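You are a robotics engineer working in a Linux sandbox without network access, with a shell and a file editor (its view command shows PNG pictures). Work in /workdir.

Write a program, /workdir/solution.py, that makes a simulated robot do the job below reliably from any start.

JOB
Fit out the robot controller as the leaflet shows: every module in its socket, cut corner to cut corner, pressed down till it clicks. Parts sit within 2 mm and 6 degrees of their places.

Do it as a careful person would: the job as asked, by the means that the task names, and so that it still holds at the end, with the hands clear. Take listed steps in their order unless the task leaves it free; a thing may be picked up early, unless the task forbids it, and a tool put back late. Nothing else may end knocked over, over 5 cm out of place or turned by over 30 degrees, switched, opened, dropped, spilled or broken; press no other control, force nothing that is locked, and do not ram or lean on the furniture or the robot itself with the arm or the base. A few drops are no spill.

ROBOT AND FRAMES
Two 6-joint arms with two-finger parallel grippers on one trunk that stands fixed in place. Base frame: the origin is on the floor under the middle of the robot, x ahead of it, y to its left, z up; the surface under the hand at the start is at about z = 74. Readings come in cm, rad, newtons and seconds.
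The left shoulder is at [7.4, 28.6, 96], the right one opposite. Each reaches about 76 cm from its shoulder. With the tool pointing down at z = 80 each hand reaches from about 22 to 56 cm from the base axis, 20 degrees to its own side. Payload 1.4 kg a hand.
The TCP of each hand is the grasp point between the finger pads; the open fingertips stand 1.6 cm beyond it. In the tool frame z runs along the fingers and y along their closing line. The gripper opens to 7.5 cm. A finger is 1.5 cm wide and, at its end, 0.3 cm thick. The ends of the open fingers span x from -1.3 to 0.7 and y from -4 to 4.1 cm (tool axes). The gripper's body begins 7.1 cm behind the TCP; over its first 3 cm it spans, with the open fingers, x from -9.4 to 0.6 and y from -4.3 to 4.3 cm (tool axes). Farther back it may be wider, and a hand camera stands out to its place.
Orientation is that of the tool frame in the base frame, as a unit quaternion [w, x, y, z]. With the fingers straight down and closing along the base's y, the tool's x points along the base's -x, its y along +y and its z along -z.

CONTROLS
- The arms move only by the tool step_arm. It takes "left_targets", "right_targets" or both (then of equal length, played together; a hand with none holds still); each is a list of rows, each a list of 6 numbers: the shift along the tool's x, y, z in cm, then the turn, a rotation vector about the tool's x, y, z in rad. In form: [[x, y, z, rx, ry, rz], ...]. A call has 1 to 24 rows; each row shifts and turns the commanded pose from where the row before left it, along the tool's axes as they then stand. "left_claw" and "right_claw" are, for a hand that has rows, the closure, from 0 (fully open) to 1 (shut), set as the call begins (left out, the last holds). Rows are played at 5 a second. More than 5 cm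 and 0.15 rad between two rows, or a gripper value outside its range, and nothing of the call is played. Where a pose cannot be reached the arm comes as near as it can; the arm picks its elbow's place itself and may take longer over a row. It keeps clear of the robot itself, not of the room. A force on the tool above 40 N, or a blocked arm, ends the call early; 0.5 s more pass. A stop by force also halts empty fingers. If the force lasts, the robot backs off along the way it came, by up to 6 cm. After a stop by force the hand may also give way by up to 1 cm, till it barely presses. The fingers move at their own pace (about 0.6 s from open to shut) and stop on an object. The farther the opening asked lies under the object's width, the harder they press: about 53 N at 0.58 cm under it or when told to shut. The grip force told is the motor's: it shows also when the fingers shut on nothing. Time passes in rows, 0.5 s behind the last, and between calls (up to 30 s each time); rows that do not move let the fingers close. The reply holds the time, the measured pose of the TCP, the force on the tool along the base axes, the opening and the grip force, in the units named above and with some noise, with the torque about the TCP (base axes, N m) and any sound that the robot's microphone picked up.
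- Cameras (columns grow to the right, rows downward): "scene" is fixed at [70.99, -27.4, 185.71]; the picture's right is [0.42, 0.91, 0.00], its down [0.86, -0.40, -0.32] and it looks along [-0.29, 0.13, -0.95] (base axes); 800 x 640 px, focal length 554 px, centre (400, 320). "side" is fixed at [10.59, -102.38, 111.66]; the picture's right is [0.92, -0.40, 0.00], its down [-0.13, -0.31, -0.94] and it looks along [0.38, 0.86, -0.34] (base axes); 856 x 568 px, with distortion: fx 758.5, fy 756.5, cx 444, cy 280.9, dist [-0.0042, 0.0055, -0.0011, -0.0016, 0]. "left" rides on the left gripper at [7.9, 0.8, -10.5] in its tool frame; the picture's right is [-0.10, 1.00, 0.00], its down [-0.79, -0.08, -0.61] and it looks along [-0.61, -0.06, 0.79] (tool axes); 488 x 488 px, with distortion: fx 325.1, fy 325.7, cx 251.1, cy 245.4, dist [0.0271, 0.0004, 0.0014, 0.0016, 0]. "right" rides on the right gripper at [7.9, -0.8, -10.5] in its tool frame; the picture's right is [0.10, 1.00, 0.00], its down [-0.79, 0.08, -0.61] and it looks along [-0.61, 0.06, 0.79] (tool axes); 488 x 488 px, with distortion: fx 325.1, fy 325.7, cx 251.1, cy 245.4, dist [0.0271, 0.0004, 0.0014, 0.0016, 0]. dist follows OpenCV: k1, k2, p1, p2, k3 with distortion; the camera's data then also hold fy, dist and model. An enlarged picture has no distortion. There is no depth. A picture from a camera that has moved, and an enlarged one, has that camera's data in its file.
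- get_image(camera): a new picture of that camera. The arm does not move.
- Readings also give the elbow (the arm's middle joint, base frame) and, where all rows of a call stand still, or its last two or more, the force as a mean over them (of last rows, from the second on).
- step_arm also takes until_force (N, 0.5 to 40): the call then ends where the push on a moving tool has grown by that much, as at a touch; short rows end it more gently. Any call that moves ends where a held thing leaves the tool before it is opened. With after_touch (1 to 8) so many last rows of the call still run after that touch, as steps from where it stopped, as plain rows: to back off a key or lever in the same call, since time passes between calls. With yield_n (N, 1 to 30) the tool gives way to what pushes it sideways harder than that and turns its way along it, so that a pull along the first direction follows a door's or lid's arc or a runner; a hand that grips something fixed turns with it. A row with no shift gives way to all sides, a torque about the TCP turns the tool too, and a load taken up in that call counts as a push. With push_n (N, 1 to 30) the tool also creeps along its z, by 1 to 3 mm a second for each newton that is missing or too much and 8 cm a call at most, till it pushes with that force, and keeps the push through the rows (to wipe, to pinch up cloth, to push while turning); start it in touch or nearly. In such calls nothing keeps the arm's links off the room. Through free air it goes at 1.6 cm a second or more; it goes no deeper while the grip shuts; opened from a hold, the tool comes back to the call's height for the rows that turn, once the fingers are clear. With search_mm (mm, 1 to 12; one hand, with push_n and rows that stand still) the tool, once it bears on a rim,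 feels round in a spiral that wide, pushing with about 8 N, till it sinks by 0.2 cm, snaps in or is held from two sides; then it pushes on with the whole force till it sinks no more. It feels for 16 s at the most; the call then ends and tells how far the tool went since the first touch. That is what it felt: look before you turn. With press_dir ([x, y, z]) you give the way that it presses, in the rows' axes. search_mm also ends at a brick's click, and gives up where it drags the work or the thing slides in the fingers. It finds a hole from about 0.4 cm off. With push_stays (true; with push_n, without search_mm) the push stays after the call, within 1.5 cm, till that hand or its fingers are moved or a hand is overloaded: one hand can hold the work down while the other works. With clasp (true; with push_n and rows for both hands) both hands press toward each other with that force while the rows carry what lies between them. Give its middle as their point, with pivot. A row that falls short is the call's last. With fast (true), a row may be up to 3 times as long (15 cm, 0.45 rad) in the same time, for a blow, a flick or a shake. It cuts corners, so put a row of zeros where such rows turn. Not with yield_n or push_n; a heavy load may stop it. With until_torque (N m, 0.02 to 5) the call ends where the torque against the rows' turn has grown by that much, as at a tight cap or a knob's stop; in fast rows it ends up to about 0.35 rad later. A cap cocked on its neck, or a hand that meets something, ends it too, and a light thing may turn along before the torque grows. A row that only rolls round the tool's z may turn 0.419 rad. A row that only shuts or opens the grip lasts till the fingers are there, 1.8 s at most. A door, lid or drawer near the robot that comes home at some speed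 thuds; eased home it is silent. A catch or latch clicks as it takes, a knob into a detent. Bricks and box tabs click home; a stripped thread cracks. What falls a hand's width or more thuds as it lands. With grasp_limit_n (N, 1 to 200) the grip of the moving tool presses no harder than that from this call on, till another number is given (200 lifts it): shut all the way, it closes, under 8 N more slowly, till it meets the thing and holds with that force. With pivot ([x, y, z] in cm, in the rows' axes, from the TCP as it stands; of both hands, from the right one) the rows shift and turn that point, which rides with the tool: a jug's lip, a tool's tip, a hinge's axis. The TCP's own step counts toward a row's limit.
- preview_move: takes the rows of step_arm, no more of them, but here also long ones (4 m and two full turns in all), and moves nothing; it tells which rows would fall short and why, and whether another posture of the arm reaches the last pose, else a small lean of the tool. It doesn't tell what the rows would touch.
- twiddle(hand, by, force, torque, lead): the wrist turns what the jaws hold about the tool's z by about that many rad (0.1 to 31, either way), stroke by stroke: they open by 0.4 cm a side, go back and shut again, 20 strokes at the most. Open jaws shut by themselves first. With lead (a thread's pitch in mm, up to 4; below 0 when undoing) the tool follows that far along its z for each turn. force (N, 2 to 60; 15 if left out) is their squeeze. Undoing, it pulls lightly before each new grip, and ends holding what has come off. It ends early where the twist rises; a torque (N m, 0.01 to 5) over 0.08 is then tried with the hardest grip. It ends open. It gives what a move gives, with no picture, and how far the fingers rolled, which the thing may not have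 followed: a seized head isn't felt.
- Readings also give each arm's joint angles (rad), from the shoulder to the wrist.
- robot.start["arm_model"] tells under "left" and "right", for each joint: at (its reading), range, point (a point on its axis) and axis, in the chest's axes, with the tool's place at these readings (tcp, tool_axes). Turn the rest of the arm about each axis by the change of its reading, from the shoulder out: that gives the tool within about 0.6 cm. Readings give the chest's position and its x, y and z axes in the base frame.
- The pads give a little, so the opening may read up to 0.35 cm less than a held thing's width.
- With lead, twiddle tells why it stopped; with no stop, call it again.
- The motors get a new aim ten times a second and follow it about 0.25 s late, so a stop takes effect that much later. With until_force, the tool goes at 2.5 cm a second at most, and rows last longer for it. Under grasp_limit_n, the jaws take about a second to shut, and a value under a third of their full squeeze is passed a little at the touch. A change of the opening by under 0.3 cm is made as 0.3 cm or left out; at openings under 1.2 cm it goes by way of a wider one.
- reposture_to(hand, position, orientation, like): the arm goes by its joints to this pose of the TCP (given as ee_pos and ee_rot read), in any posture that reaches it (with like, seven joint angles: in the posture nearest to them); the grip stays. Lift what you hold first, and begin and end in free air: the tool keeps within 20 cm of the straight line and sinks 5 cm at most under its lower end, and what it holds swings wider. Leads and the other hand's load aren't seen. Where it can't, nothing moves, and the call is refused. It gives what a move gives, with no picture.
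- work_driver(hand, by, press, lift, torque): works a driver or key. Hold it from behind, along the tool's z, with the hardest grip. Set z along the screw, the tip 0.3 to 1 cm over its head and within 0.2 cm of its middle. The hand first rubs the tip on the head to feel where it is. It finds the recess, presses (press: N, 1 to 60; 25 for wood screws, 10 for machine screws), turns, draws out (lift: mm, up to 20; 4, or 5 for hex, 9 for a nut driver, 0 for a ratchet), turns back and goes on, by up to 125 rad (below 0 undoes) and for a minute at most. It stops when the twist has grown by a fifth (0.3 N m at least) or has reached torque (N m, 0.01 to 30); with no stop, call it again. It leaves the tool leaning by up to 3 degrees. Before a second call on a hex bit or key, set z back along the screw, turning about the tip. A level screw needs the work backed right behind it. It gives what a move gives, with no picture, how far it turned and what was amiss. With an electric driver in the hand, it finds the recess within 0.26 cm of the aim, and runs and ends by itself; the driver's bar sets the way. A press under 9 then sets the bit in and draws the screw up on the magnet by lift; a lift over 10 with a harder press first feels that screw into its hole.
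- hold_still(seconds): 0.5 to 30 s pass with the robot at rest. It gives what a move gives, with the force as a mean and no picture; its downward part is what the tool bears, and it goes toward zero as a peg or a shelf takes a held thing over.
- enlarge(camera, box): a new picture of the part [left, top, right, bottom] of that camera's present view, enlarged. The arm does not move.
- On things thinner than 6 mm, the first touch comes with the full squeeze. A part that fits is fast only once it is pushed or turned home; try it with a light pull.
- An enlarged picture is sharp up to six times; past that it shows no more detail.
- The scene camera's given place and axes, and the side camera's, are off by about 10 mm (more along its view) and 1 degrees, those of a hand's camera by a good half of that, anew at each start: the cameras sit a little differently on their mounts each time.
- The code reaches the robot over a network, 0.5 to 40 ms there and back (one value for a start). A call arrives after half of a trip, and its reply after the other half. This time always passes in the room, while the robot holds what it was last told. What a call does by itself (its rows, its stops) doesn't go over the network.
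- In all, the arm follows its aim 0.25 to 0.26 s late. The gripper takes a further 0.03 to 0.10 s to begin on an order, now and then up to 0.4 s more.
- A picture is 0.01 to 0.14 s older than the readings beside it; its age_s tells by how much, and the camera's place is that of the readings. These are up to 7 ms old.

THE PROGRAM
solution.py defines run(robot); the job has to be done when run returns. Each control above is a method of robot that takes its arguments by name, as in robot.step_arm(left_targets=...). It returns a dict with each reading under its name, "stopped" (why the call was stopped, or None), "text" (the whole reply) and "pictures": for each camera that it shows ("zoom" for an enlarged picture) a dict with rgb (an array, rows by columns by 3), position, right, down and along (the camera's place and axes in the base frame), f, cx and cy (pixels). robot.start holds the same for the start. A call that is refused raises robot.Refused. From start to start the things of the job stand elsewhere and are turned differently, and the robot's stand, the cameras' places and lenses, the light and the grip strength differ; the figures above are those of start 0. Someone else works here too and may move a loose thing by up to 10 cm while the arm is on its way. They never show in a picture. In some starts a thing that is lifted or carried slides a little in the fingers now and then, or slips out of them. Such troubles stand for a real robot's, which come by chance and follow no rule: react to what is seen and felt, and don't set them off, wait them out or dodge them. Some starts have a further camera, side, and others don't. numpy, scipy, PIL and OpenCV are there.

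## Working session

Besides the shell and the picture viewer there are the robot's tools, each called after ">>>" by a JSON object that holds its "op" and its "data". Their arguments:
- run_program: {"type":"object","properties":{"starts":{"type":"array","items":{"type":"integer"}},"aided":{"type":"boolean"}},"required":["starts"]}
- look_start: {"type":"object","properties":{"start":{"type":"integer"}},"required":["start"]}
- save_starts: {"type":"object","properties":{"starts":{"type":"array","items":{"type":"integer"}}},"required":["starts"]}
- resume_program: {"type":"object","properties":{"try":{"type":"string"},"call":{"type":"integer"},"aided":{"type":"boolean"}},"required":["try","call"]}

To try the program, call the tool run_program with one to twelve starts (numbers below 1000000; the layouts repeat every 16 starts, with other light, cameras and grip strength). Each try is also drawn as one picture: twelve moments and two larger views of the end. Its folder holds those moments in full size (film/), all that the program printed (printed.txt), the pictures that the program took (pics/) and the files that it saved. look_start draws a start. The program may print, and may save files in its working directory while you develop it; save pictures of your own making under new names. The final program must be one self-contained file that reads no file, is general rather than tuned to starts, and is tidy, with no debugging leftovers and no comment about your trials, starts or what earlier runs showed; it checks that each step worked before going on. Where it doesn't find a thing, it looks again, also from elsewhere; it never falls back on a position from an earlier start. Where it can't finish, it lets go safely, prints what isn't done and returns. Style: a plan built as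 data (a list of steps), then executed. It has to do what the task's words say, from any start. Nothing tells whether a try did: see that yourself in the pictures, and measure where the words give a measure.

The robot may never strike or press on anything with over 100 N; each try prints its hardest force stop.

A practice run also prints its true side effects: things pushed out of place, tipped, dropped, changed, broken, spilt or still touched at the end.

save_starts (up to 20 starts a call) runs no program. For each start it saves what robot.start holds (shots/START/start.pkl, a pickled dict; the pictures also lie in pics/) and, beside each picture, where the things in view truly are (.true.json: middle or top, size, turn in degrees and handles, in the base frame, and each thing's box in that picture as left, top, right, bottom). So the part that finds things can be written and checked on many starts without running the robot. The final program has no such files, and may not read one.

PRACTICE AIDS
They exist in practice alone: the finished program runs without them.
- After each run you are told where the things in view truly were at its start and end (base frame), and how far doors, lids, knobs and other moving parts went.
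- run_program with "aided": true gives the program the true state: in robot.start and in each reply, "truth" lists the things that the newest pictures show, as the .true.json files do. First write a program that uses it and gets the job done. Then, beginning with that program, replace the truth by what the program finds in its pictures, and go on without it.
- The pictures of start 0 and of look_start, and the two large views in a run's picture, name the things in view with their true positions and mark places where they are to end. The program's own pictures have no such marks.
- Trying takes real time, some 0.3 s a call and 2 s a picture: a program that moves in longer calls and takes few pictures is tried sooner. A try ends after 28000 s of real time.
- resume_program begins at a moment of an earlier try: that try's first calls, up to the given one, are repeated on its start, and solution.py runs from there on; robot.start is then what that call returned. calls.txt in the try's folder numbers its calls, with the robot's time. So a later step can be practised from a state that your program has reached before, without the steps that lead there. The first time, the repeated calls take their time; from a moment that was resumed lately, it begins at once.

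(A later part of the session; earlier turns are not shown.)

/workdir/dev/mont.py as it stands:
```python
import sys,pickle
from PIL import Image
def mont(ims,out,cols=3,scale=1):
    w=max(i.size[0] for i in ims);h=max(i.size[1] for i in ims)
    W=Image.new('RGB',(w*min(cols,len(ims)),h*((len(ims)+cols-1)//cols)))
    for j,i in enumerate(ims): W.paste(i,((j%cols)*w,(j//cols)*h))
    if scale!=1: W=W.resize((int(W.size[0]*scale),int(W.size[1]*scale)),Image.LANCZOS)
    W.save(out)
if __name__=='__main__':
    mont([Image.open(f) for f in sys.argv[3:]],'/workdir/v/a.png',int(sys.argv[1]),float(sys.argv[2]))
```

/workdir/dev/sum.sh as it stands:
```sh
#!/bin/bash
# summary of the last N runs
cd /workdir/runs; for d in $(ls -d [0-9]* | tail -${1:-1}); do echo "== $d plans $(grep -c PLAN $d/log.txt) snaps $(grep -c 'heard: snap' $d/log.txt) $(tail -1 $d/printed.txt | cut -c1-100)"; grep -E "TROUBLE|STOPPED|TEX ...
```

>>> {"op": "run_program", "data": {"starts": [17,18,19,20,21,22,23,25,26,29,30,31]}}

```text
start 17: the program ran to its end; ended at 1673 s after 1373 calls; force stops 0; side effects: none; picture: runs/021_start17/film.png
truly, at the start (base frame, cm): power supply middle [64.4, 39.8, 76.0], turned -159.0 degrees; processor module middle [41.5, -28.4, 75.0], turned 33.0 degrees; large amplifier middle [58.8, 30.6, 75.3], turned -28.0 degrees; small amplifier middle [41.7, -45.8, 75.0], turned -119.0 degrees; large amplifier middle [38.0, 21.5, 77.5], turned 45.0 degrees; small amplifier middle [26.6, -27.9, 75.0], turned 115.0 degrees; large amplifier middle [47.4, 31.4, 75.3], turned 113.0 degrees; small amplifier middle [62.2, -46.2, 75.0], turned 44.0 degrees; safety relay middle [48.7, 46.4, 75.1], turned -91.0 degrees; fuse carrier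 middle [27.2, 25.1, 74.7], turned -120.0 degrees; safety relay middle [32.9, 2.5, 75.1], turned -66.0 degrees; fuse carrier middle [35.9, 55.2, 74.7], turned -59.0 degrees; backup battery middle [64.9, -31.8, 75.2], turned -100.0 degrees; green terminal block middle [37.5, -5.9, 74.9], turned 176.0 degrees; red terminal block middle [64.4, -5.8, 74.9], turned 25.0 degrees; grey terminal block middle [60.7, -20.2, 74.9], turned 114.0 degrees
truly, at the end (base frame, cm): power supply middle [54.1, 20.0, 78.4], turned -90.0 degrees; processor module middle [54.1, 14.8, 78.4], turned -90.0 degrees; large amplifier middle [54.1, 0.9, 78.7], turned -90.0 degrees; small amplifier middle [54.1, -7.7, 78.0], turned -90.0 degrees; large amplifier middle [54.1, 10.3, 78.7], turned -90.0 degrees; small amplifier middle [54.1, -11.7, 78.0], turned -90.0 degrees; large amplifier middle [54.1, 5.6, 78.7], turned -90.0 degrees; small amplifier middle [54.1, -3.5, 78.0], turned -90.0 degrees; safety relay middle [45.3, 16.2, 77.3], turned -90.0 degrees; fuse carrier middle [45.3, 7.6, 76.8], turned -90.0 degrees; safety relay middle [45.3, 20.8, 77.4], turned -90.0 degrees; fuse carrier middle [45.3, 11.6, 76.8], turned -90.0 degrees; backup battery middle [45.3, 3.2, 77.2], turned -90.0 degrees; green terminal block middle [45.3, -1.6, 76.7], turned -90.0 degrees; red terminal block middle [45.3, -6.3, 76.7], turned -91.0 degrees; grey terminal block middle [45.3, -11.0, 76.7], turned -90.0 degrees
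Every module has clicked into its socket.

start 18: the program ran to its end; ended at 1828 s after 1455 calls; force stops 1, the hardest at 40 N; side effects: none; picture: runs/021_start18/film.png
truly, at the start (base frame, cm): power supply middle [76.6, 23.6, 76.0], turned 168.0 degrees; processor module middle [37.7, -19.1, 75.0], turned 112.0 degrees; large amplifier middle [37.4, -4.5, 75.3], turned -137.0 degrees; small amplifier middle [44.0, -57.1, 75.0], turned 134.0 degrees; large amplifier middle [62.9, 24.9, 75.3], turned 7.0 degrees; small amplifier middle [58.4, -41.2, 75.0], turned -106.0 degrees; large amplifier middle [40.9, 48.3, 75.3], turned 47.0 degrees; small amplifier middle [35.0, -32.1, 75.0], turned 112.0 degrees; safety relay middle [40.9, 9.9, 75.1], turned 142.0 degrees; fuse carrier middle [54.3, 23.8, 74.7], turned -80.0 degrees; safety relay middle [55.5, 40.4, 75.1], turned -89.0 degrees; fuse carrier middle [42.4, 29.9, 74.7], turned 91.0 degrees; backup battery middle [48.6, -42.3, 75.2], turned -139.0 degrees; green terminal block middle [62.8, -32.3, 74.9], turned -161.0 degrees; red terminal block middle [73.0, -44.2, 74.9], turned -21.0 degrees; grey terminal block middle [40.3, -48.2, 74.9], turned -136.0 degrees
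truly, at the end (base frame, cm): power supply middle [59.1, 9.9, 78.4], turned -90.0 degrees; processor module middle [59.1, 4.8, 78.4], turned -90.0 degrees; large amplifier middle [59.1, -4.5, 78.7], turned -90.0 degrees; small amplifier middle [59.1, -13.5, 78.0], turned -90.0 degrees; large amplifier middle [59.1, 0.3, 78.7], turned -90.0 degrees; small amplifier middle [59.1, -21.7, 78.0], turned -90.0 degrees; large amplifier middle [59.1, -9.0, 78.7], turned -90.0 degrees; small amplifier middle [59.1, -17.6, 78.0], turned -90.0 degrees; safety relay middle [50.3, 10.8, 77.3], turned -90.0 degrees; fuse carrier middle [50.3, -2.4, 76.8], turned -90.0 degrees; safety relay middle [50.3, 6.2, 77.3], turned -90.0 degrees; fuse carrier middle [50.3, 1.6, 76.8], turned -90.0 degrees; backup battery middle [50.3, -6.8, 77.2], turned -90.0 degrees; green terminal block middle [50.3, -11.6, 76.7], turned -89.0 degrees; red terminal block middle [50.3, -16.3, 76.7], turned -90.0 degrees; grey terminal block middle [50.3, -21.0, 76.7], turned -91.0 degrees
Every module has clicked into its socket.

start 19: the program ran to its end; ended at 1686 s after 1351 calls; force stops 0; side effects: none; picture: runs/021_start19/film.png
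truly, at the start (base frame, cm): power supply middle [59.5, 33.8, 76.0], turned 143.0 degrees; processor module middle [30.1, -29.3, 75.0], turned 145.0 degrees; large amplifier middle [45.4, 40.2, 75.3], turned 51.0 degrees; small amplifier middle [26.5, -44.4, 75.0], turned 180.0 degrees; large amplifier middle [61.8, 43.9, 75.3], turned 89.0 degrees; small amplifier middle [69.9, -38.4, 75.0], turned 110.0 degrees; large amplifier middle [59.2, 19.1, 75.3], turned 161.0 degrees; small amplifier middle [46.4, -49.4, 75.0], turned 72.0 degrees; safety relay middle [34.8, 38.0, 75.1], turned -154.0 degrees; fuse carrier middle [50.4, 31.4, 74.7], turned -92.0 degrees; safety relay middle [49.6, 19.4, 75.1], turned 69.0 degrees; fuse carrier middle [36.4, 17.2, 74.7], turned 40.0 degrees; backup battery middle [55.0, -42.6, 75.2], turned -92.0 degrees; green terminal block middle [33.0, -3.1, 74.9], turned 76.0 degrees; red terminal block middle [62.0, -64.3, 74.9], turned 64.0 degrees; grey terminal block middle [30.6, -59.3, 74.9], turned 9.0 degrees
truly, at the end (base frame, cm): power supply middle [54.1, 5.0, 78.4], turned -90.0 degrees; processor module middle [54.1, -0.2, 78.4], turned -90.0 degrees; large amplifier middle [54.1, -9.4, 78.7], turned -90.0 degrees; small amplifier middle [54.1, -26.7, 78.0], turned -90.0 degrees; large amplifier middle [54.1, -14.1, 78.7], turned -90.0 degrees; small amplifier middle [54.1, -18.5, 78.0], turned -90.0 degrees; large amplifier middle [54.1, -4.7, 78.7], turned -90.0 degrees; small amplifier middle [54.1, -22.7, 78.1], turned -90.0 degrees; safety relay middle [45.3, 5.8, 77.3], turned -90.0 degrees; fuse carrier middle [45.3, -3.4, 76.8], turned -90.0 degrees; safety relay middle [45.3, 1.2, 77.3], turned -90.0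 degrees; fuse carrier middle [45.3, -7.4, 76.9], turned -90.0 degrees; backup battery middle [45.3, -11.8, 77.2], turned -91.0 degrees; green terminal block middle [45.3, -16.6, 76.7], turned -90.0 degrees; red terminal block middle [45.3, -21.3, 76.7], turned -90.0 degrees; grey terminal block middle [45.3, -26.0, 76.7], turned -90.0 degrees
Every module has clicked into its socket.

start 20: the program ran to its end; ended at 1711 s after 1366 calls; force stops 0; side effects: none; picture: runs/021_start20/film.png
truly, at the start (base frame, cm): power supply middle [42.1, 29.4, 76.0], turned 146.0 degrees; processor module middle [50.3, -26.2, 75.0], turned -44.0 degrees; large amplifier middle [56.0, 26.8, 77.5], turned -83.0 degrees; small amplifier middle [52.9, -36.2, 75.0], turned 64.0 degrees; large amplifier middle [51.3, 34.8, 75.3], turned 6.0 degrees; small amplifier middle [36.5, -23.1, 75.0], turned 106.0 degrees; large amplifier middle [64.5, 35.8, 75.3], turned -10.0 degrees; small amplifier middle [30.6, -37.4, 75.0], turned -64.0 degrees; safety relay middle [61.1, 58.2, 75.1], turned 77.0 degrees; fuse carrier middle [23.1, 34.2, 74.7], turned 72.0 degrees; safety relay middle [32.0, 36.3, 75.1], turned -156.0 degrees; fuse carrier middle [31.2, 11.6, 74.7], turned 167.0 degrees; backup battery middle [64.3, -31.5, 75.2], turned -111.0 degrees; green terminal block middle [53.8, -44.0, 74.9], turned -108.0 degrees; red terminal block middle [38.8, -10.3, 74.9], turned -135.0 degrees; grey terminal block middle [74.8, -37.3, 74.9], turned -9.0 degrees
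truly, at the end (base frame, cm): power supply middle [54.1, 20.0, 78.4], turned -90.0 degrees; processor module middle [54.1, 14.8, 78.4], turned -90.0 degrees; large amplifier middle [54.1, 10.3, 78.7], turned -90.0 degrees; small amplifier middle [54.1, -3.5, 78.0], turned -90.0 degrees; large amplifier middle [54.1, 5.6, 78.7], turned -90.0 degrees; small amplifier middle [54.1, -7.6, 78.0], turned -90.0 degrees; large amplifier middle [54.1, 0.9, 78.7], turned -90.0 degrees; small amplifier middle [54.1, -11.7, 78.0], turned -90.0 degrees; safety relay middle [45.3, 16.2, 77.3], turned -90.0 degrees; fuse carrier middle [45.3, 7.6, 76.8], turned -90.0 degrees; safety relay middle [45.3, 20.8, 77.3], turned -90.0 degrees; fuse carrier middle [45.3, 11.6, 76.8], turned -90.0 degrees; backup battery middle [45.3, 3.2, 77.2], turned -90.0 degrees; green terminal block middle [45.3, -1.6, 76.7], turned -90.0 degrees; red terminal block middle [45.3, -6.3, 76.7], turned -90.0 degrees; grey terminal block middle [45.3, -11.0, 76.7], turned -91.0 degrees
Every module has clicked into its socket.

start 21: the program ran to its end; ended at 1647 s after 1349 calls; force stops 0; side effects: none; picture: runs/021_start21/film.png
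truly, at the start (base frame, cm): power supply middle [48.2, 33.5, 76.0], turned 103.0 degrees; processor module middle [22.4, -31.6, 75.0], turned 60.0 degrees; large amplifier middle [72.3, 46.8, 75.3], turned -24.0 degrees; small amplifier middle [48.2, -24.8, 75.0], turned -122.0 degrees; large amplifier middle [35.7, 49.3, 75.3], turned 28.0 degrees; small amplifier middle [36.5, -41.8, 75.0], turned 154.0 degrees; large amplifier middle [54.6, 44.7, 75.3], turned 13.0 degrees; small amplifier middle [58.5, -32.9, 75.0], turned 48.0 degrees; safety relay middle [57.6, 26.6, 75.1], turned 87.0 degrees; fuse carrier middle [27.8, 1.3, 74.7], turned -48.0 degrees; safety relay middle [31.4, 35.8, 75.1], turned 175.0 degrees; fuse carrier middle [33.8, 16.0, 74.7], turned 105.0 degrees; backup battery middle [49.8, -45.4, 75.2], turned -8.0 degrees; green terminal block middle [32.7, -4.8, 74.9], turned -42.0 degrees; red terminal block middle [62.5, -24.7, 74.9], turned 128.0 degrees; grey terminal block middle [32.4, -13.0, 74.9], turned 36.0 degrees
truly, at the end (base frame, cm): power supply middle [54.1, 15.0, 78.4], turned -90.0 degrees; processor module middle [54.1, 9.8, 78.4], turned -90.0 degrees; large amplifier middle [54.1, -4.1, 78.7], turned -90.0 degrees; small amplifier middle [54.1, -16.7, 78.0], turned -90.0 degrees; large amplifier middle [54.1, 5.3, 78.7], turned -90.0 degrees; small amplifier middle [54.1, -12.6, 78.0], turned -90.0 degrees; large amplifier middle [54.1, 0.6, 78.7], turned -90.0 degrees; small amplifier middle [54.1, -8.5, 78.0], turned -90.0 degrees; safety relay middle [45.3, 11.2, 77.3], turned -90.0 degrees; fuse carrier middle [45.3, 2.6, 76.8], turned -90.0 degrees; safety relay middle [45.3, 15.8, 77.3], turned -90.0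 degrees; fuse carrier middle [45.3, 6.6, 76.8], turned -90.0 degrees; backup battery middle [45.3, -1.8, 77.2], turned -90.0 degrees; green terminal block middle [45.3, -6.6, 76.7], turned -90.0 degrees; red terminal block middle [45.3, -11.3, 76.7], turned -90.0 degrees; grey terminal block middle [45.3, -16.0, 76.7], turned -90.0 degrees
Every module has clicked into its socket.

start 22: the program ran to its end; ended at 1774 s after 1412 calls; force stops 0; side effects: none; picture: runs/021_start22/film.png
truly, at the start (base frame, cm): power supply middle [41.3, 36.4, 76.0], turned -21.0 degrees; processor module middle [46.0, -38.4, 75.0], turned -29.0 degrees; large amplifier middle [48.2, 47.6, 75.3], turned -27.0 degrees; small amplifier middle [32.3, -12.4, 75.0], turned -165.0 degrees; large amplifier middle [64.2, 9.0, 75.3], turned -11.0 degrees; small amplifier middle [57.7, -42.3, 75.0], turned 16.0 degrees; large amplifier middle [33.8, 14.1, 75.3], turned -86.0 degrees; small amplifier middle [66.3, -32.2, 75.0], turned 100.0 degrees; safety relay middle [57.5, 30.1, 75.1], turned 160.0 degrees; fuse carrier middle [71.2, 30.6, 74.7], turned -103.0 degrees; safety relay middle [57.3, 40.1, 75.1], turned -89.0 degrees; fuse carrier middle [52.9, 20.7, 74.7], turned -33.0 degrees; backup battery middle [32.6, -35.5, 75.2], turned -51.0 degrees; green terminal block middle [48.2, -47.4, 74.9], turned 31.0 degrees; red terminal block middle [40.3, -50.5, 74.9], turned -84.0 degrees; grey terminal block middle [69.3, -50.2, 74.9], turned -7.0 degrees
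truly, at the end (base frame, cm): power supply middle [54.1, 10.0, 78.4], turned -90.0 degrees; processor module middle [54.1, 4.8, 78.4], turned -90.0 degrees; large amplifier middle [54.1, -4.4, 78.7], turned -90.0 degrees; small amplifier middle [54.1, -21.7, 78.0], turned -90.0 degrees; large amplifier middle [54.1, 0.3, 78.7], turned -90.0 degrees; small amplifier middle [54.1, -17.6, 78.0], turned -90.0 degrees; large amplifier middle [54.1, -9.1, 78.7], turned -90.0 degrees; small amplifier middle [54.1, -13.5, 78.0], turned -90.0 degrees; safety relay middle [45.3, 6.2, 77.3], turned -90.0 degrees; fuse carrier middle [45.3, -2.4, 76.8], turned -90.0 degrees; safety relay middle [45.3, 10.8, 77.3], turned -90.0 degrees; fuse carrier middle [45.3, 1.6, 76.8], turned -90.0 degrees; backup battery middle [45.3, -6.8, 77.2], turned -90.0 degrees; green terminal block middle [45.3, -11.6, 76.7], turned -90.0 degrees; red terminal block middle [45.3, -16.3, 76.7], turned -90.0 degrees; grey terminal block middle [45.3, -20.9, 76.8], turned -90.0 degrees
Every module has clicked into its socket.

start 23: the program ran to its end; ended at 1761 s after 1451 calls; force stops 0; side effects: none; picture: runs/021_start23/film.png
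truly, at the start (base frame, cm): power supply middle [47.5, 52.4, 76.0], turned 32.0 degrees; processor module middle [44.4, -53.4, 75.0], turned 24.0 degrees; large amplifier middle [61.2, 20.3, 75.3], turned -127.0 degrees; small amplifier middle [29.6, -45.3, 75.0], turned 9.0 degrees; large amplifier middle [47.0, 22.0, 75.3], turned -34.0 degrees; small amplifier middle [55.3, -48.1, 75.0], turned -141.0 degrees; large amplifier middle [65.2, 37.0, 75.3], turned -159.0 degrees; small amplifier middle [68.3, -39.0, 75.0], turned -117.0 degrees; safety relay middle [29.2, 9.2, 75.1], turned 71.0 degrees; fuse carrier middle [53.0, 29.7, 74.7], turned -98.0 degrees; safety relay middle [34.1, 38.7, 75.1], turned -96.0 degrees; fuse carrier middle [38.2, 22.1, 74.7], turned 157.0 degrees; backup battery middle [32.6, -7.5, 75.2], turned 22.0 degrees; green terminal block middle [32.9, -31.8, 74.9], turned 88.0 degrees; red terminal block middle [42.7, -29.3, 74.9], turned 172.0 degrees; grey terminal block middle [32.6, -21.0, 74.9], turned 34.0 degrees
truly, at the end (base frame, cm): power supply middle [54.1, 10.0, 78.4], turned -90.0 degrees; processor module middle [54.1, 4.8, 78.4], turned -90.0 degrees; large amplifier middle [54.1, -4.5, 78.8], turned -90.0 degrees; small amplifier middle [54.1, -13.5, 78.0], turned -90.0 degrees; large amplifier middle [54.1, 0.3, 78.7], turned -90.0 degrees; small amplifier middle [54.1, -17.6, 78.0], turned -90.0 degrees; large amplifier middle [54.1, -9.1, 78.7], turned -90.0 degrees; small amplifier middle [54.1, -21.7, 78.0], turned -90.0 degrees; safety relay middle [45.3, 10.8, 77.3], turned -90.0 degrees; fuse carrier middle [45.3, -2.4, 76.8], turned -90.0 degrees; safety relay middle [45.3, 6.2, 77.3], turned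 -90.0 degrees; fuse carrier middle [45.3, 1.6, 76.8], turned -90.0 degrees; backup battery middle [45.3, -6.8, 77.2], turned -90.0 degrees; green terminal block middle [45.3, -11.6, 76.7], turned -90.0 degrees; red terminal block middle [45.3, -16.3, 76.7], turned -90.0 degrees; grey terminal block middle [45.3, -21.0, 76.7], turned -90.0 degrees
Every module has clicked into its socket.

start 25: the program ran to its end; ended at 1666 s after 1366 calls; force stops 0; side effects: none; picture: runs/021_start25/film.png
truly, at the start (base frame, cm): power supply middle [66.5, 45.3, 76.0], turned -29.0 degrees; processor module middle [34.7, -33.4, 75.0], turned -9.0 degrees; large amplifier middle [61.9, 30.2, 75.3], turned -32.0 degrees; small amplifier middle [59.6, -32.8, 75.0], turned -85.0 degrees; large amplifier middle [48.3, 55.5, 75.3], turned 113.0 degrees; small amplifier middle [49.2, -33.3, 75.0], turned -78.0 degrees; large amplifier middle [33.4, 36.0, 75.3], turned -79.0 degrees; small amplifier middle [31.3, -17.9, 75.0], turned -23.0 degrees; safety relay middle [45.9, 42.1, 75.1], turned 42.0 degrees; fuse carrier middle [45.5, 33.4, 74.7], turned -84.0 degrees; safety relay middle [55.2, 43.9, 75.1], turned 2.0 degrees; fuse carrier middle [31.4, 9.4, 74.7], turned 0.0 degrees; backup battery middle [44.6, -22.5, 75.2], turned -164.0 degrees; green terminal block middle [33.6, -4.4, 74.9], turned -90.0 degrees; red terminal block middle [69.0, -38.4, 74.9], turned 135.0 degrees; grey terminal block middle [46.9, -47.1, 74.9], turned 7.0 degrees
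truly, at the end (base frame, cm): power supply middle [54.1, 20.1, 78.5], turned -90.0 degrees; processor module middle [54.1, 14.8, 78.4], turned -90.0 degrees; large amplifier middle [54.1, 0.9, 78.7], turned -90.0 degrees; small amplifier middle [54.1, -11.7, 78.0], turned -90.0 degrees; large amplifier middle [54.1, 5.6, 78.7], turned -90.0 degrees; small amplifier middle [54.1, -3.5, 78.0], turned -90.0 degrees; large amplifier middle [54.1, 10.3, 78.7], turned -90.0 degrees; small amplifier middle [54.1, -7.6, 78.0], turned -90.0 degrees; safety relay middle [45.3, 16.2, 77.3], turned -90.0 degrees; fuse carrier middle [45.3, 11.6, 76.8], turned -90.0 degrees; safety relay middle [45.3, 20.8, 77.3], turned -90.0 degrees; fuse carrier middle [45.3, 7.6, 76.8], turned -90.0 degrees; backup battery middle [45.3, 3.2, 77.2], turned -90.0 degrees; green terminal block middle [45.3, -1.6, 76.7], turned -90.0 degrees; red terminal block middle [45.3, -6.3, 76.7], turned -90.0 degrees; grey terminal block middle [45.3, -11.0, 76.8], turned -91.0 degrees
Every module has clicked into its socket.

start 26: the program ran to its end; ended at 1735 s after 1388 calls; force stops 0; side effects: none; picture: runs/021_start26/film.png
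truly, at the start (base frame, cm): power supply middle [33.8, 9.4, 76.0], turned -87.0 degrees; processor module middle [26.1, -45.7, 75.0], turned 62.0 degrees; large amplifier middle [60.8, 33.9, 75.3], turned -148.0 degrees; small amplifier middle [23.7, -22.2, 75.0], turned -17.0 degrees; large amplifier middle [69.1, 19.3, 75.3], turned -79.0 degrees; small amplifier middle [35.8, -46.7, 75.0], turned 90.0 degrees; large amplifier middle [48.3, 44.1, 75.3], turned 76.0 degrees; small amplifier middle [44.0, -35.5, 76.8], turned -56.0 degrees; safety relay middle [62.5, -6.6, 75.1], turned -9.0 degrees; fuse carrier middle [46.8, 29.8, 74.7], turned -95.0 degrees; safety relay middle [58.3, 22.8, 75.1], turned -63.0 degrees; fuse carrier middle [33.8, 23.2, 74.7], turned -66.0 degrees; backup battery middle [54.9, -39.9, 75.2], turned 43.0 degrees; green terminal block middle [65.9, -38.8, 74.9], turned -26.0 degrees; red terminal block middle [57.6, -46.1, 74.9], turned -79.0 degrees; grey terminal block middle [51.5, -52.3, 74.9], turned -139.0 degrees
truly, at the end (base frame, cm): power supply middle [54.1, 10.0, 78.4], turned -90.0 degrees; processor module middle [54.1, 4.8, 78.4], turned -90.0 degrees; large amplifier middle [54.1, -9.1, 78.7], turned -90.0 degrees; small amplifier middle [54.1, -21.7, 78.0], turned -90.0 degrees; large amplifier middle [54.1, 0.3, 78.7], turned -90.0 degrees; small amplifier middle [54.1, -17.6, 78.0], turned -90.0 degrees; large amplifier middle [54.1, -4.4, 78.7], turned -90.0 degrees; small amplifier middle [54.1, -13.5, 78.0], turned -90.0 degrees; safety relay middle [45.3, 10.8, 77.3], turned -90.0 degrees; fuse carrier middle [45.3, 1.6, 76.8], turned -90.0 degrees; safety relay middle [45.3, 6.2, 77.3], turned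 -90.0 degrees; fuse carrier middle [45.3, -2.4, 76.8], turned -90.0 degrees; backup battery middle [45.3, -6.8, 77.2], turned -90.0 degrees; green terminal block middle [45.3, -11.6, 76.7], turned -90.0 degrees; red terminal block middle [45.3, -16.3, 76.7], turned -90.0 degrees; grey terminal block middle [45.3, -21.0, 76.8], turned -91.0 degrees
Every module has clicked into its socket.

start 29: the program ran to its end; ended at 790 s after 504 calls; force stops 0; side effects: none; picture: runs/021_start29/film.png
truly, at the start (base frame, cm): power supply middle [71.4, 33.9, 76.0], turned 108.0 degrees; processor module middle [54.6, -56.4, 75.0], turned 129.0 degrees; large amplifier middle [33.4, -16.0, 75.3], turned 92.0 degrees; small amplifier middle [33.2, -45.0, 75.0], turned -120.0 degrees; large amplifier middle [26.3, 20.3, 75.3], turned 107.0 degrees; small amplifier middle [31.8, -27.8, 75.0], turned 62.0 degrees; large amplifier middle [51.7, 23.5, 75.3], turned 49.0 degrees; small amplifier middle [31.2, -56.2, 75.0], turned -34.0 degrees; safety relay middle [39.2, 23.2, 75.1], turned 139.0 degrees; fuse carrier middle [52.3, 35.4, 74.7], turned -48.0 degrees; safety relay middle [64.9, 46.0, 75.1], turned -92.0 degrees; fuse carrier middle [58.5, 14.3, 74.7], turned -79.0 degrees; backup battery middle [59.6, -35.3, 75.2], turned -139.0 degrees; green terminal block middle [48.9, -35.6, 74.9], turned 32.0 degrees; red terminal block middle [58.2, -46.2, 74.9], turned -65.0 degrees; grey terminal block middle [44.3, -60.0, 74.9], turned 133.0 degrees
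truly, at the end (base frame, cm): power supply middle [54.1, 5.0, 78.4], turned -90.0 degrees; processor module middle [54.1, -0.2, 78.4], turned -90.0 degrees; large amplifier middle [54.1, -9.4, 78.7], turned -90.0 degrees; small amplifier middle [33.2, -45.0, 75.0], turned -120.0 degrees; large amplifier middle [18.2, 1.4, 75.3], turned 160.0 degrees; small amplifier middle [31.8, -27.8, 75.0], turned 62.0 degrees; large amplifier middle [54.1, -4.7, 78.7], turned -90.0 degrees; small amplifier middle [31.2, -56.2, 75.0], turned -34.0 degrees; safety relay middle [39.2, 23.2, 75.1], turned 139.0 degrees; fuse carrier middle [52.3, 35.4, 74.7], turned -48.0 degrees; safety relay middle [64.9, 46.0, 75.1], turned -92.0 degrees; fuse carrier middle [58.5, 14.3, 74.7], turned -79.0 degrees; backup battery middle [59.6, -35.3, 75.2], turned -139.0 degrees; green terminal block middle [48.9, -35.6, 74.9], turned 32.0 degrees; red terminal block middle [58.2, -46.2, 74.9], turned -65.0 degrees; grey terminal block middle [44.3, -60.0, 74.9], turned 133.0 degrees
Stopped: J3 is not filled, since the large amplifier is out of reach.
Not clicked home: J3, J4, J5, J6, K1, K2, F1, F2, BAT, X1, X2, X3.

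start 30: the program ran to its end; ended at 2026 s after 1583 calls; force stops 1, the hardest at 40 N; side effects: none; picture: runs/021_start30/film.png
truly, at the start (base frame, cm): power supply middle [63.9, 45.0, 76.0], turned 49.0 degrees; processor module middle [54.4, -37.8, 75.0], turned -140.0 degrees; large amplifier middle [62.5, 20.8, 75.3], turned -138.0 degrees; small amplifier middle [57.2, -28.2, 75.0], turned -19.0 degrees; large amplifier middle [51.6, 44.2, 75.3], turned -97.0 degrees; small amplifier middle [36.7, -56.6, 75.0], turned 170.0 degrees; large amplifier middle [51.6, 31.0, 75.3], turned -117.0 degrees; small amplifier middle [24.7, -32.3, 75.0], turned 16.0 degrees; safety relay middle [30.9, 33.7, 75.1], turned -22.0 degrees; fuse carrier middle [37.3, 43.2, 74.7], turned -111.0 degrees; safety relay middle [27.7, 12.8, 75.1], turned 40.0 degrees; fuse carrier middle [50.2, 21.8, 74.7], turned 104.0 degrees; backup battery middle [36.2, -30.7, 75.2], turned 66.0 degrees; green terminal block middle [37.8, -16.0, 74.9], turned -104.0 degrees; red terminal block middle [29.6, -11.9, 74.9], turned 117.0 degrees; grey terminal block middle [70.5, -42.2, 74.9], turned 66.0 degrees
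truly, at the end (base frame, cm): power supply middle [54.1, 10.0, 78.4], turned -90.0 degrees; processor module middle [54.1, 4.8, 78.4], turned -90.0 degrees; large amplifier middle [54.1, -9.0, 78.7], turned -90.0 degrees; small amplifier middle [54.1, -17.6, 78.0], turned -90.0 degrees; large amplifier middle [54.1, 0.3, 78.7], turned -90.0 degrees; small amplifier middle [54.1, -13.5, 78.0], turned -90.0 degrees; large amplifier middle [54.1, -4.4, 78.7], turned -90.0 degrees; small amplifier middle [54.1, -21.7, 78.0], turned -90.0 degrees; safety relay middle [45.3, 6.2, 77.3], turned -90.0 degrees; fuse carrier middle [45.3, 1.6, 76.8], turned -90.0 degrees; safety relay middle [45.3, 10.8, 77.3], turned -90.0 degrees; fuse carrier middle [45.3, -2.4, 76.8], turned -90.0 degrees; backup battery middle [45.3, -6.8, 77.2], turned -90.0 degrees; green terminal block middle [45.3, -11.6, 76.7], turned -90.0 degrees; red terminal block middle [45.3, -16.3, 76.7], turned -90.0 degrees; grey terminal block middle [45.3, -21.0, 76.7], turned -91.0 degrees
Every module has clicked into its socket.

start 31: the program ran to its end; ended at 1983 s after 1536 calls; force stops 1, the hardest at 40 N; side effects: none; picture: runs/021_start31/film.png
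truly, at the start (base frame, cm): power supply middle [46.5, 37.9, 76.0], turned -5.0 degrees; processor module middle [29.8, -29.4, 75.0], turned -169.0 degrees; large amplifier middle [34.4, 34.6, 75.3], turned 177.0 degrees; small amplifier middle [29.9, 10.0, 75.0], turned -101.0 degrees; large amplifier middle [34.6, 55.6, 75.3], turned 164.0 degrees; small amplifier middle [32.3, -6.1, 75.0], turned 100.0 degrees; large amplifier middle [51.3, 51.6, 75.3], turned -27.0 degrees; small amplifier middle [54.4, -21.9, 75.0], turned -163.0 degrees; safety relay middle [59.4, 60.8, 75.1], turned 76.0 degrees; fuse carrier middle [63.5, 40.0, 74.7], turned -174.0 degrees; safety relay middle [37.3, 3.2, 75.1], turned 179.0 degrees; fuse carrier middle [66.0, 33.8, 74.7], turned 135.0 degrees; backup battery middle [45.8, -26.0, 75.2], turned -18.0 degrees; green terminal block middle [46.4, -34.8, 74.9], turned 101.0 degrees; red terminal block middle [43.1, -17.1, 74.9], turned 124.0 degrees; grey terminal block middle [60.6, -32.5, 74.9], turned -56.0 degrees
truly, at the end (base frame, cm): power supply middle [54.1, 25.0, 78.4], turned -90.0 degrees; processor module middle [54.1, 19.8, 78.4], turned -90.0 degrees; large amplifier middle [54.1, 15.2, 78.7], turned -90.0 degrees; small amplifier middle [54.1, -2.6, 78.0], turned -90.0 degrees; large amplifier middle [54.1, 10.6, 78.7], turned -90.0 degrees; small amplifier middle [54.1, 1.5, 78.0], turned -90.0 degrees; large amplifier middle [54.1, 6.0, 78.7], turned -90.0 degrees; small amplifier middle [54.1, -6.7, 78.0], turned -90.0 degrees; safety relay middle [45.3, 21.2, 77.3], turned -90.0 degrees; fuse carrier middle [45.3, 16.6, 76.8], turned -90.0 degrees; safety relay middle [45.3, 25.8, 77.3], turned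 -90.0 degrees; fuse carrier middle [45.3, 12.6, 76.8], turned -90.0 degrees; backup battery middle [45.3, 8.3, 77.3], turned -91.0 degrees; green terminal block middle [45.3, 3.4, 76.7], turned -90.0 degrees; red terminal block middle [45.3, -1.3, 76.7], turned -90.0 degrees; grey terminal block middle [45.3, -6.0, 76.7], turned -90.0 degrees
Every module has clicked into its socket.
```

```bash
cd /workdir; bash dev/sum.sh 12; grep -n -E "PLAN|FOUND|COMB|glance|DOUBT|TROUBLE|identify" runs/021_start29/log.txt | cut -c1-200 | head -60
```

```text
== 021_start17 plans 35 snaps 16 Every module has clicked into its socket.
[1313 1588]   PRESS outside
== 021_start18 plans 38 snaps 16 Every module has clicked into its socket.
[248 345] STOPPED stopped in row 13 (left hand): the arm was blocked; the commanded pose is now the measured one
[441 599] STOPPED stopped in row 13 (left hand): the arm was blocked; the commanded pose is now the measured one
[719 927] STOPPED stopped in row 11 (right hand): the force on the tool passed its limit at 40 N (the readings are from after the 
[1109 1419] TROUBLE the backup battery needed a closer look
== 021_start19 plans 34 snaps 16 Every module has clicked into its socket.
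[312 426] TROUBLE the large amplifier needed a closer look
[403 546] STOPPED stopped in row 15 (left hand): the held thing left the tool; the commanded pose is now the measured one
[403 546] TROUBLE a module has slipped out of the left hand
[1103 1402] TROUBLE the backup battery needed a closer look
== 021_start20 plans 35 snaps 16 Every module has clicked into its socket.
[965 1185] TROUBLE the backup battery is not where it was
[1282 1583] PLAN drag right grey terminal block (73.9,-33.0,74.90)+x/0 yaw22 [-22.   0.   0.]
== 021_start21 plans 36 snaps 16 Every module has clicked into its socket.
[688 865] TROUBLE the safety relay is not where it was
[1063 1311] TROUBLE the backup battery needed a closer look
== 021_start22 plans 36 snaps 16 Every module has clicked into its socket.
[116 199] TROUBLE the large amplifier lies otherwise than planned for
[139 227] TROUBLE the large amplifier needed a closer look
[245 339]   PRESS outside
[505 705] TROUBLE the large amplifier needed a closer look
[1127 1451] TROUBLE the backup battery needed a closer look
== 021_start23 plans 35 snaps 16 Every module has clicked into its socket.
[477 628]   PRESS outside
[491 642]   PRESS outside
[504 654]   PRESS outside
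[517 667]   PRESS outside
[532 681]   PRESS outside
[547 696]   PRESS outside
[548 697] TROUBLE the large amplifier does not go into J3
== 021_start25 plans 35 snaps 16 Every module has clicked into its socket.
[260 361]   PRESS outside
[1087 1335] TROUBLE the backup battery needed a closer look
== 021_start26 plans 35 snaps 16 Every module has clicked into its socket.
[113 196] PLAN drag left large amplifier (69.2,17.5,75.30)+x/0 yaw-62 [-3.86  1.04  0.  ]
[209 347] TROUBLE the safety relay needed a closer look
[509 725]   PRESS outside
== 021_start29 plans 10 snaps 4 Not clicked home: J3, J4, J5, J6, K1, K2, F1, F2, BAT, X1, X2, X3.
[251 350] TROUBLE the large amplifier is not where it was
[448 614] STOPPED stopped in row 5 (right hand): the held thing left the tool; the commanded pose is now the measured one
[448 614] TROUBLE a module has slipped out of the right hand
[475 658] TROUBLE the large amplifier is out of reach
[476 658] TROUBLE the large amplifier is out of reach
[477 658] TROUBLE the large amplifier is out of reach
[478 658] TROUBLE the large amplifier is out of reach
[479 658] TROUBLE the large amplifier is out of reach
[480 658] TROUBLE the large amplifier is out of reach
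[481 658] TROUBLE the large amplifier is out of reach
[482 658] TROUBLE the large amplifier is out of reach
[483 658] TROUBLE the large amplifier is out of reach
[484 658] TROUBLE the large amplifier is out of reach
[485 658] TROUBLE the large amplifier is out of reach
[486 658] TROUBLE the large amplifier is out of reach
[487 658] TROUBLE the large amplifier is out of reach
[488 658] TROUBLE the large amplifier is out of reach
[489 658] TROUBLE the large amplifier is out of reach
[490 658] TROUBLE the large amplifier is out of reach
[491 658] TROUBLE the large amplifier is out of reach
[492 658] TROUBLE the large amplifier is out of reach
[493 658] TROUBLE the large amplifier is out of reach
[494 658] TROUBLE the large amplifier is out of reach
[495 658] TROUBLE the large amplifier is out of reach
[496 658] TROUBLE the large amplifier is out of reach
[497 658] TROUBLE the large amplifier is out of reach
[498 658] TROUBLE the large amplifier is out of reach
[499 658] TROUBLE the large amplifier is out of reach
[500 658] TROUBLE the large amplifier is out of reach
[501 658] TROUBLE the large amplifier is out of reach
[502 658] TROUBLE the large amplifier is out of reach
[503 658] TROUBLE the large amplifier is out of reach
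== 021_start30 plans 40 snaps 16 Every module has clicked into its socket.
[300 415] TROUBLE the large amplifier needed a closer look
[399 550] TROUBLE the large amplifier needed a closer look
[551 756] TROUBLE the small amplifier is not where it was
[588 822] STOPPED stopped in row 6 (right hand): the held thing left the tool; the commanded pose is now the measured one
[588 822] TROUBLE a module has slipped out of the right hand
[674 936]   PRESS outside
[687 949]   PRESS outside
[701 962]   PRESS outside
[713 974]   PRESS outside
[727 987]   PRESS outside
[746 1006]   PRESS outside
[747 1008] TROUBLE the small amplifier does not go into J4
[1122 1472] STOPPED stopped in row 5 (left hand): the force on the tool passed its limit at 40 N (the readings are from after the 
[1296 1688] TROUBLE the backup battery needed a closer look
== 021_start31 plans 39 snaps 16 Every module has clicked into its socket.
[205 300] TROUBLE the processor module is not where it was
[467 634] STOPPED stopped in row 14 (left hand): the held thing left the tool; the commanded pose is now the measured one
[467 634] TROUBLE a module has slipped out of the left hand
[1036 1308] STOPPED stopped in row 18 (left hand): the held thing left the tool; the commanded pose is now the measured one
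[1036 1308] TEXT heard: thud
[1036 1308] TROUBLE a module has slipped out of the left hand
[1160 1494] TROUBLE the backup battery needed a closer look
[1277 1628] STOPPED stopped in row 13 (right hand): the held thing left the tool; the commanded pose is now the measured one
[1277 1628] TROUBLE a module has slipped out of the right hand
[1452 1876] STOPPED stopped in row 8 (left hand): the force on the tool passed its limit at 40 N (the readings are from after the 
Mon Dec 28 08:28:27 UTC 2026
23:[109 182] PLAN left power supply (72.2,33.0,76.00)+x/0 yaw140 y35 -> (35.0,3.0,77.20)+z/0 yaw-120 q [  5.55  76.58  41.36  20.78 131.47  41.68]
36:[143 224] PLAN left power supply (35.1,3.0,77.20)+z/0 yaw-120 x20 -> PSU q [ 43.61  27.98 115.2   15.78  93.56  14.92]
60:[180 267] PLAN right processor module (55.6,-57.2,75.00)+x/0 yaw144 z90 -> (44.0,-48.0,75.00)+x/0 yaw60 q [-27.46  59.86  68.75  24.29  93.02   3.15]
73:[213 306] PLAN right processor module (43.9,-48.0,75.00)+x/0 yaw60 y40 -> CPU q [-22.01  32.6  143.81 -43.7   95.06   1.04]
94:[248 345] PLAN right large amplifier (34.3,-16.8,75.30)+x/0 yaw109 z90 -> (32.0,0.0,75.30)+x/0 yaw150 q [ 18.2   30.74 122.51  29.41  88.58  84.97]
96:[251 350] TROUBLE the large amplifier is not where it was
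98:[257 356] COMB ['large amplifier'] [ 16.64   1.36 192.47]
100:[276 392]   identify large amplifier 4 26 0.92 (31.9,-7.6,75.21)+x/0 yaw109 8.9s
101:[276 392] FOUND large amplifier (31.9,-7.6,75.30)+x/0 yaw109  
102:[276 392] PLAN left large amplifier (52.6,22.7,75.30)+x/0 yaw66 y40 -> (26.0,3.0,77.50)+z/0 yaw0 q [  3.11  37.72 127.47 -35.01  73.21 -11.41]
115:[311 438] PLAN right large amplifier (25.8,2.9,77.50)+z/0 yaw0 x30 -> J1 q [ 55.06  26.59 118.85  11.75  71.36 -34.99]
137:[353 489] PLAN left large amplifier (31.9,-7.6,75.30)+x/0 yaw109 z90 -> (32.0,0.0,75.30)+x/0 yaw150 q [ 57.42  59.41  66.15  52.95  88.99 -11.48]
150:[386 527] PLAN right large amplifier (32.1,0.0,75.30)+x/0 yaw150 y40 -> J2 q [ 44.71  31.92 144.69 -43.32  76.75 -13.6 ]
174:[430 589] PLAN right large amplifier (27.2,19.5,75.30)+x/0 yaw124 z90 -> (26.0,-15.0,77.60)-y/0 yaw90 q [ 56.54  60.8   72.33  24.19  43.06 -60.5 ]
183:[448 614] TROUBLE a module has slipped out of the right hand
185:[456 622] COMB ['large amplifier'] [ 16.64   1.36 192.47]
187:[475 658]   identify large amplifier 4 195 0.61 (20.1,0.3,77.62)+y/22 yaw70 9.5s
188:[475 658] FOUND large amplifier (20.1,0.3,77.62)+y/22 yaw70  
189:[475 658] TROUBLE the large amplifier is out of reach
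190:[476 658] TROUBLE the large amplifier is out of reach
191:[477 658] TROUBLE the large amplifier is out of reach
192:[478 658] TROUBLE the large amplifier is out of reach
193:[479 658] TROUBLE the large amplifier is out of reach
194:[480 658] TROUBLE the large amplifier is out of reach
195:[481 658] TROUBLE the large amplifier is out of reach
196:[482 658] TROUBLE the large amplifier is out of reach
197:[483 658] TROUBLE the large amplifier is out of reach
198:[484 658] TROUBLE the large amplifier is out of reach
199:[485 658] TROUBLE the large amplifier is out of reach
200:[486 658] TROUBLE the large amplifier is out of reach
201:[487 658] TROUBLE the large amplifier is out of reach
202:[488 658] TROUBLE the large amplifier is out of reach
203:[489 658] TROUBLE the large amplifier is out of reach
204:[490 658] TROUBLE the large amplifier is out of reach
205:[491 658] TROUBLE the large amplifier is out of reach
206:[492 658] TROUBLE the large amplifier is out of reach
207:[493 658] TROUBLE the large amplifier is out of reach
208:[494 658] TROUBLE the large amplifier is out of reach
209:[495 658] TROUBLE the large amplifier is out of reach
210:[496 658] TROUBLE the large amplifier is out of reach
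211:[497 658] TROUBLE the large amplifier is out of reach
212:[498 658] TROUBLE the large amplifier is out of reach
213:[499 658] TROUBLE the large amplifier is out of reach
214:[500 658] TROUBLE the large amplifier is out of reach
215:[501 658] TROUBLE the large amplifier is out of reach
216:[502 658] TROUBLE the large amplifier is out of reach
217:[503 658] TROUBLE the large amplifier is out of reach
```

```bash
cd /workdir; sed -n 170,190p runs/021_start29/log.txt | cut -c1-200; ls runs/021_start29/dbg | tail -12; python dev/mont.py 3 0.7 $(ls runs/021_start29/dbg/*identify* | tail -4) $(ls runs/021_start29/dbg/*tumbled* | tail -1) $(ls runs/021_start29/dbg/*comb* | tail -1)
```

```text
[425 584]   push [ -0.  -0. -28.] off [-0.19 -0.08 -0.3 ] F [ 1.4 -0.4  7.7]
[426 586]   push [0. 0. 0.] off [-0.1   0.06 -0.03] F [-3.1  0.5 -2.1]
[426 586]   PRESS home
[427 586]   grip 7.5 7.51 F [-3.4 -0.4 -0.8] lag -0.63
[430 589] PLAN right large amplifier (27.2,19.5,75.30)+x/0 yaw124 z90 -> (26.0,-15.0,77.60)-y/0 yaw90 q [ 56.54  60.8   72.33  24.19  43.06 -60.5 ]
[434 599]   near large amplifier 0.94 182 (26.9,19.6,75.39)+x/0 yaw124 off [-0.25  0.12  0.09] 0.4 0.2s
[436 601]   sink [-0.01 -0.03  0.03] 0.3 lag 0.19
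[437 601]   near large amplifier 0.93 164 (26.9,19.6,75.38)+x/0 yaw124 off [-0.    0.01 -0.  ] 0.1 0.2s
[440 603]   sink [-0.09 -0.01 -0.05] 0.3 lag 0.17
[442 605]   sink [ 0.07  0.04 -0.  ] 0.4 lag 0.22
[444 608]   grip 0 6.96 F [-0.4 -0.7  0.8] lag 0.36
[446 609]   held large amplifier 0.86 103 off [ 0.01  0.   -0.11] [ 0.05  0.16 -0.1 ] y 0.0 0.2s
[448 614] STOPPED stopped in row 5 (right hand): the held thing left the tool; the commanded pose is now the measured one
[448 614] TROUBLE a module has slipped out of the right hand
[456 622]   spot_board [ 0.    0.   -0.01 -0.01 -0.02 -0.  ]
[456 622] COMB ['large amplifier'] [ 16.64   1.36 192.47]
[457 622]   tumbled large amplifier [21.73  1.64 82.25] [0.78 0.7  0.68 0.68] (20.7,-0.1,81.08)+y/2 yaw70 7.6s
[475 658]   identify large amplifier 4 195 0.61 (20.1,0.3,77.62)+y/22 yaw70 9.5s
[475 658] FOUND large amplifier (20.1,0.3,77.62)+y/22 yaw70  
[475 658] TROUBLE the large amplifier is out of reach
[476 658] TROUBLE the large amplifier is out of reach
0408_held.jpg
0411_board.jpg
0412_held.jpg
0434_near.jpg
0437_near.jpg
0446_held.jpg
0456_comb.jpg
0457_tumbled.jpg
0475_identify0.jpg
0475_identify1.jpg
0475_identify2.jpg
0475_identify3.jpg
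```

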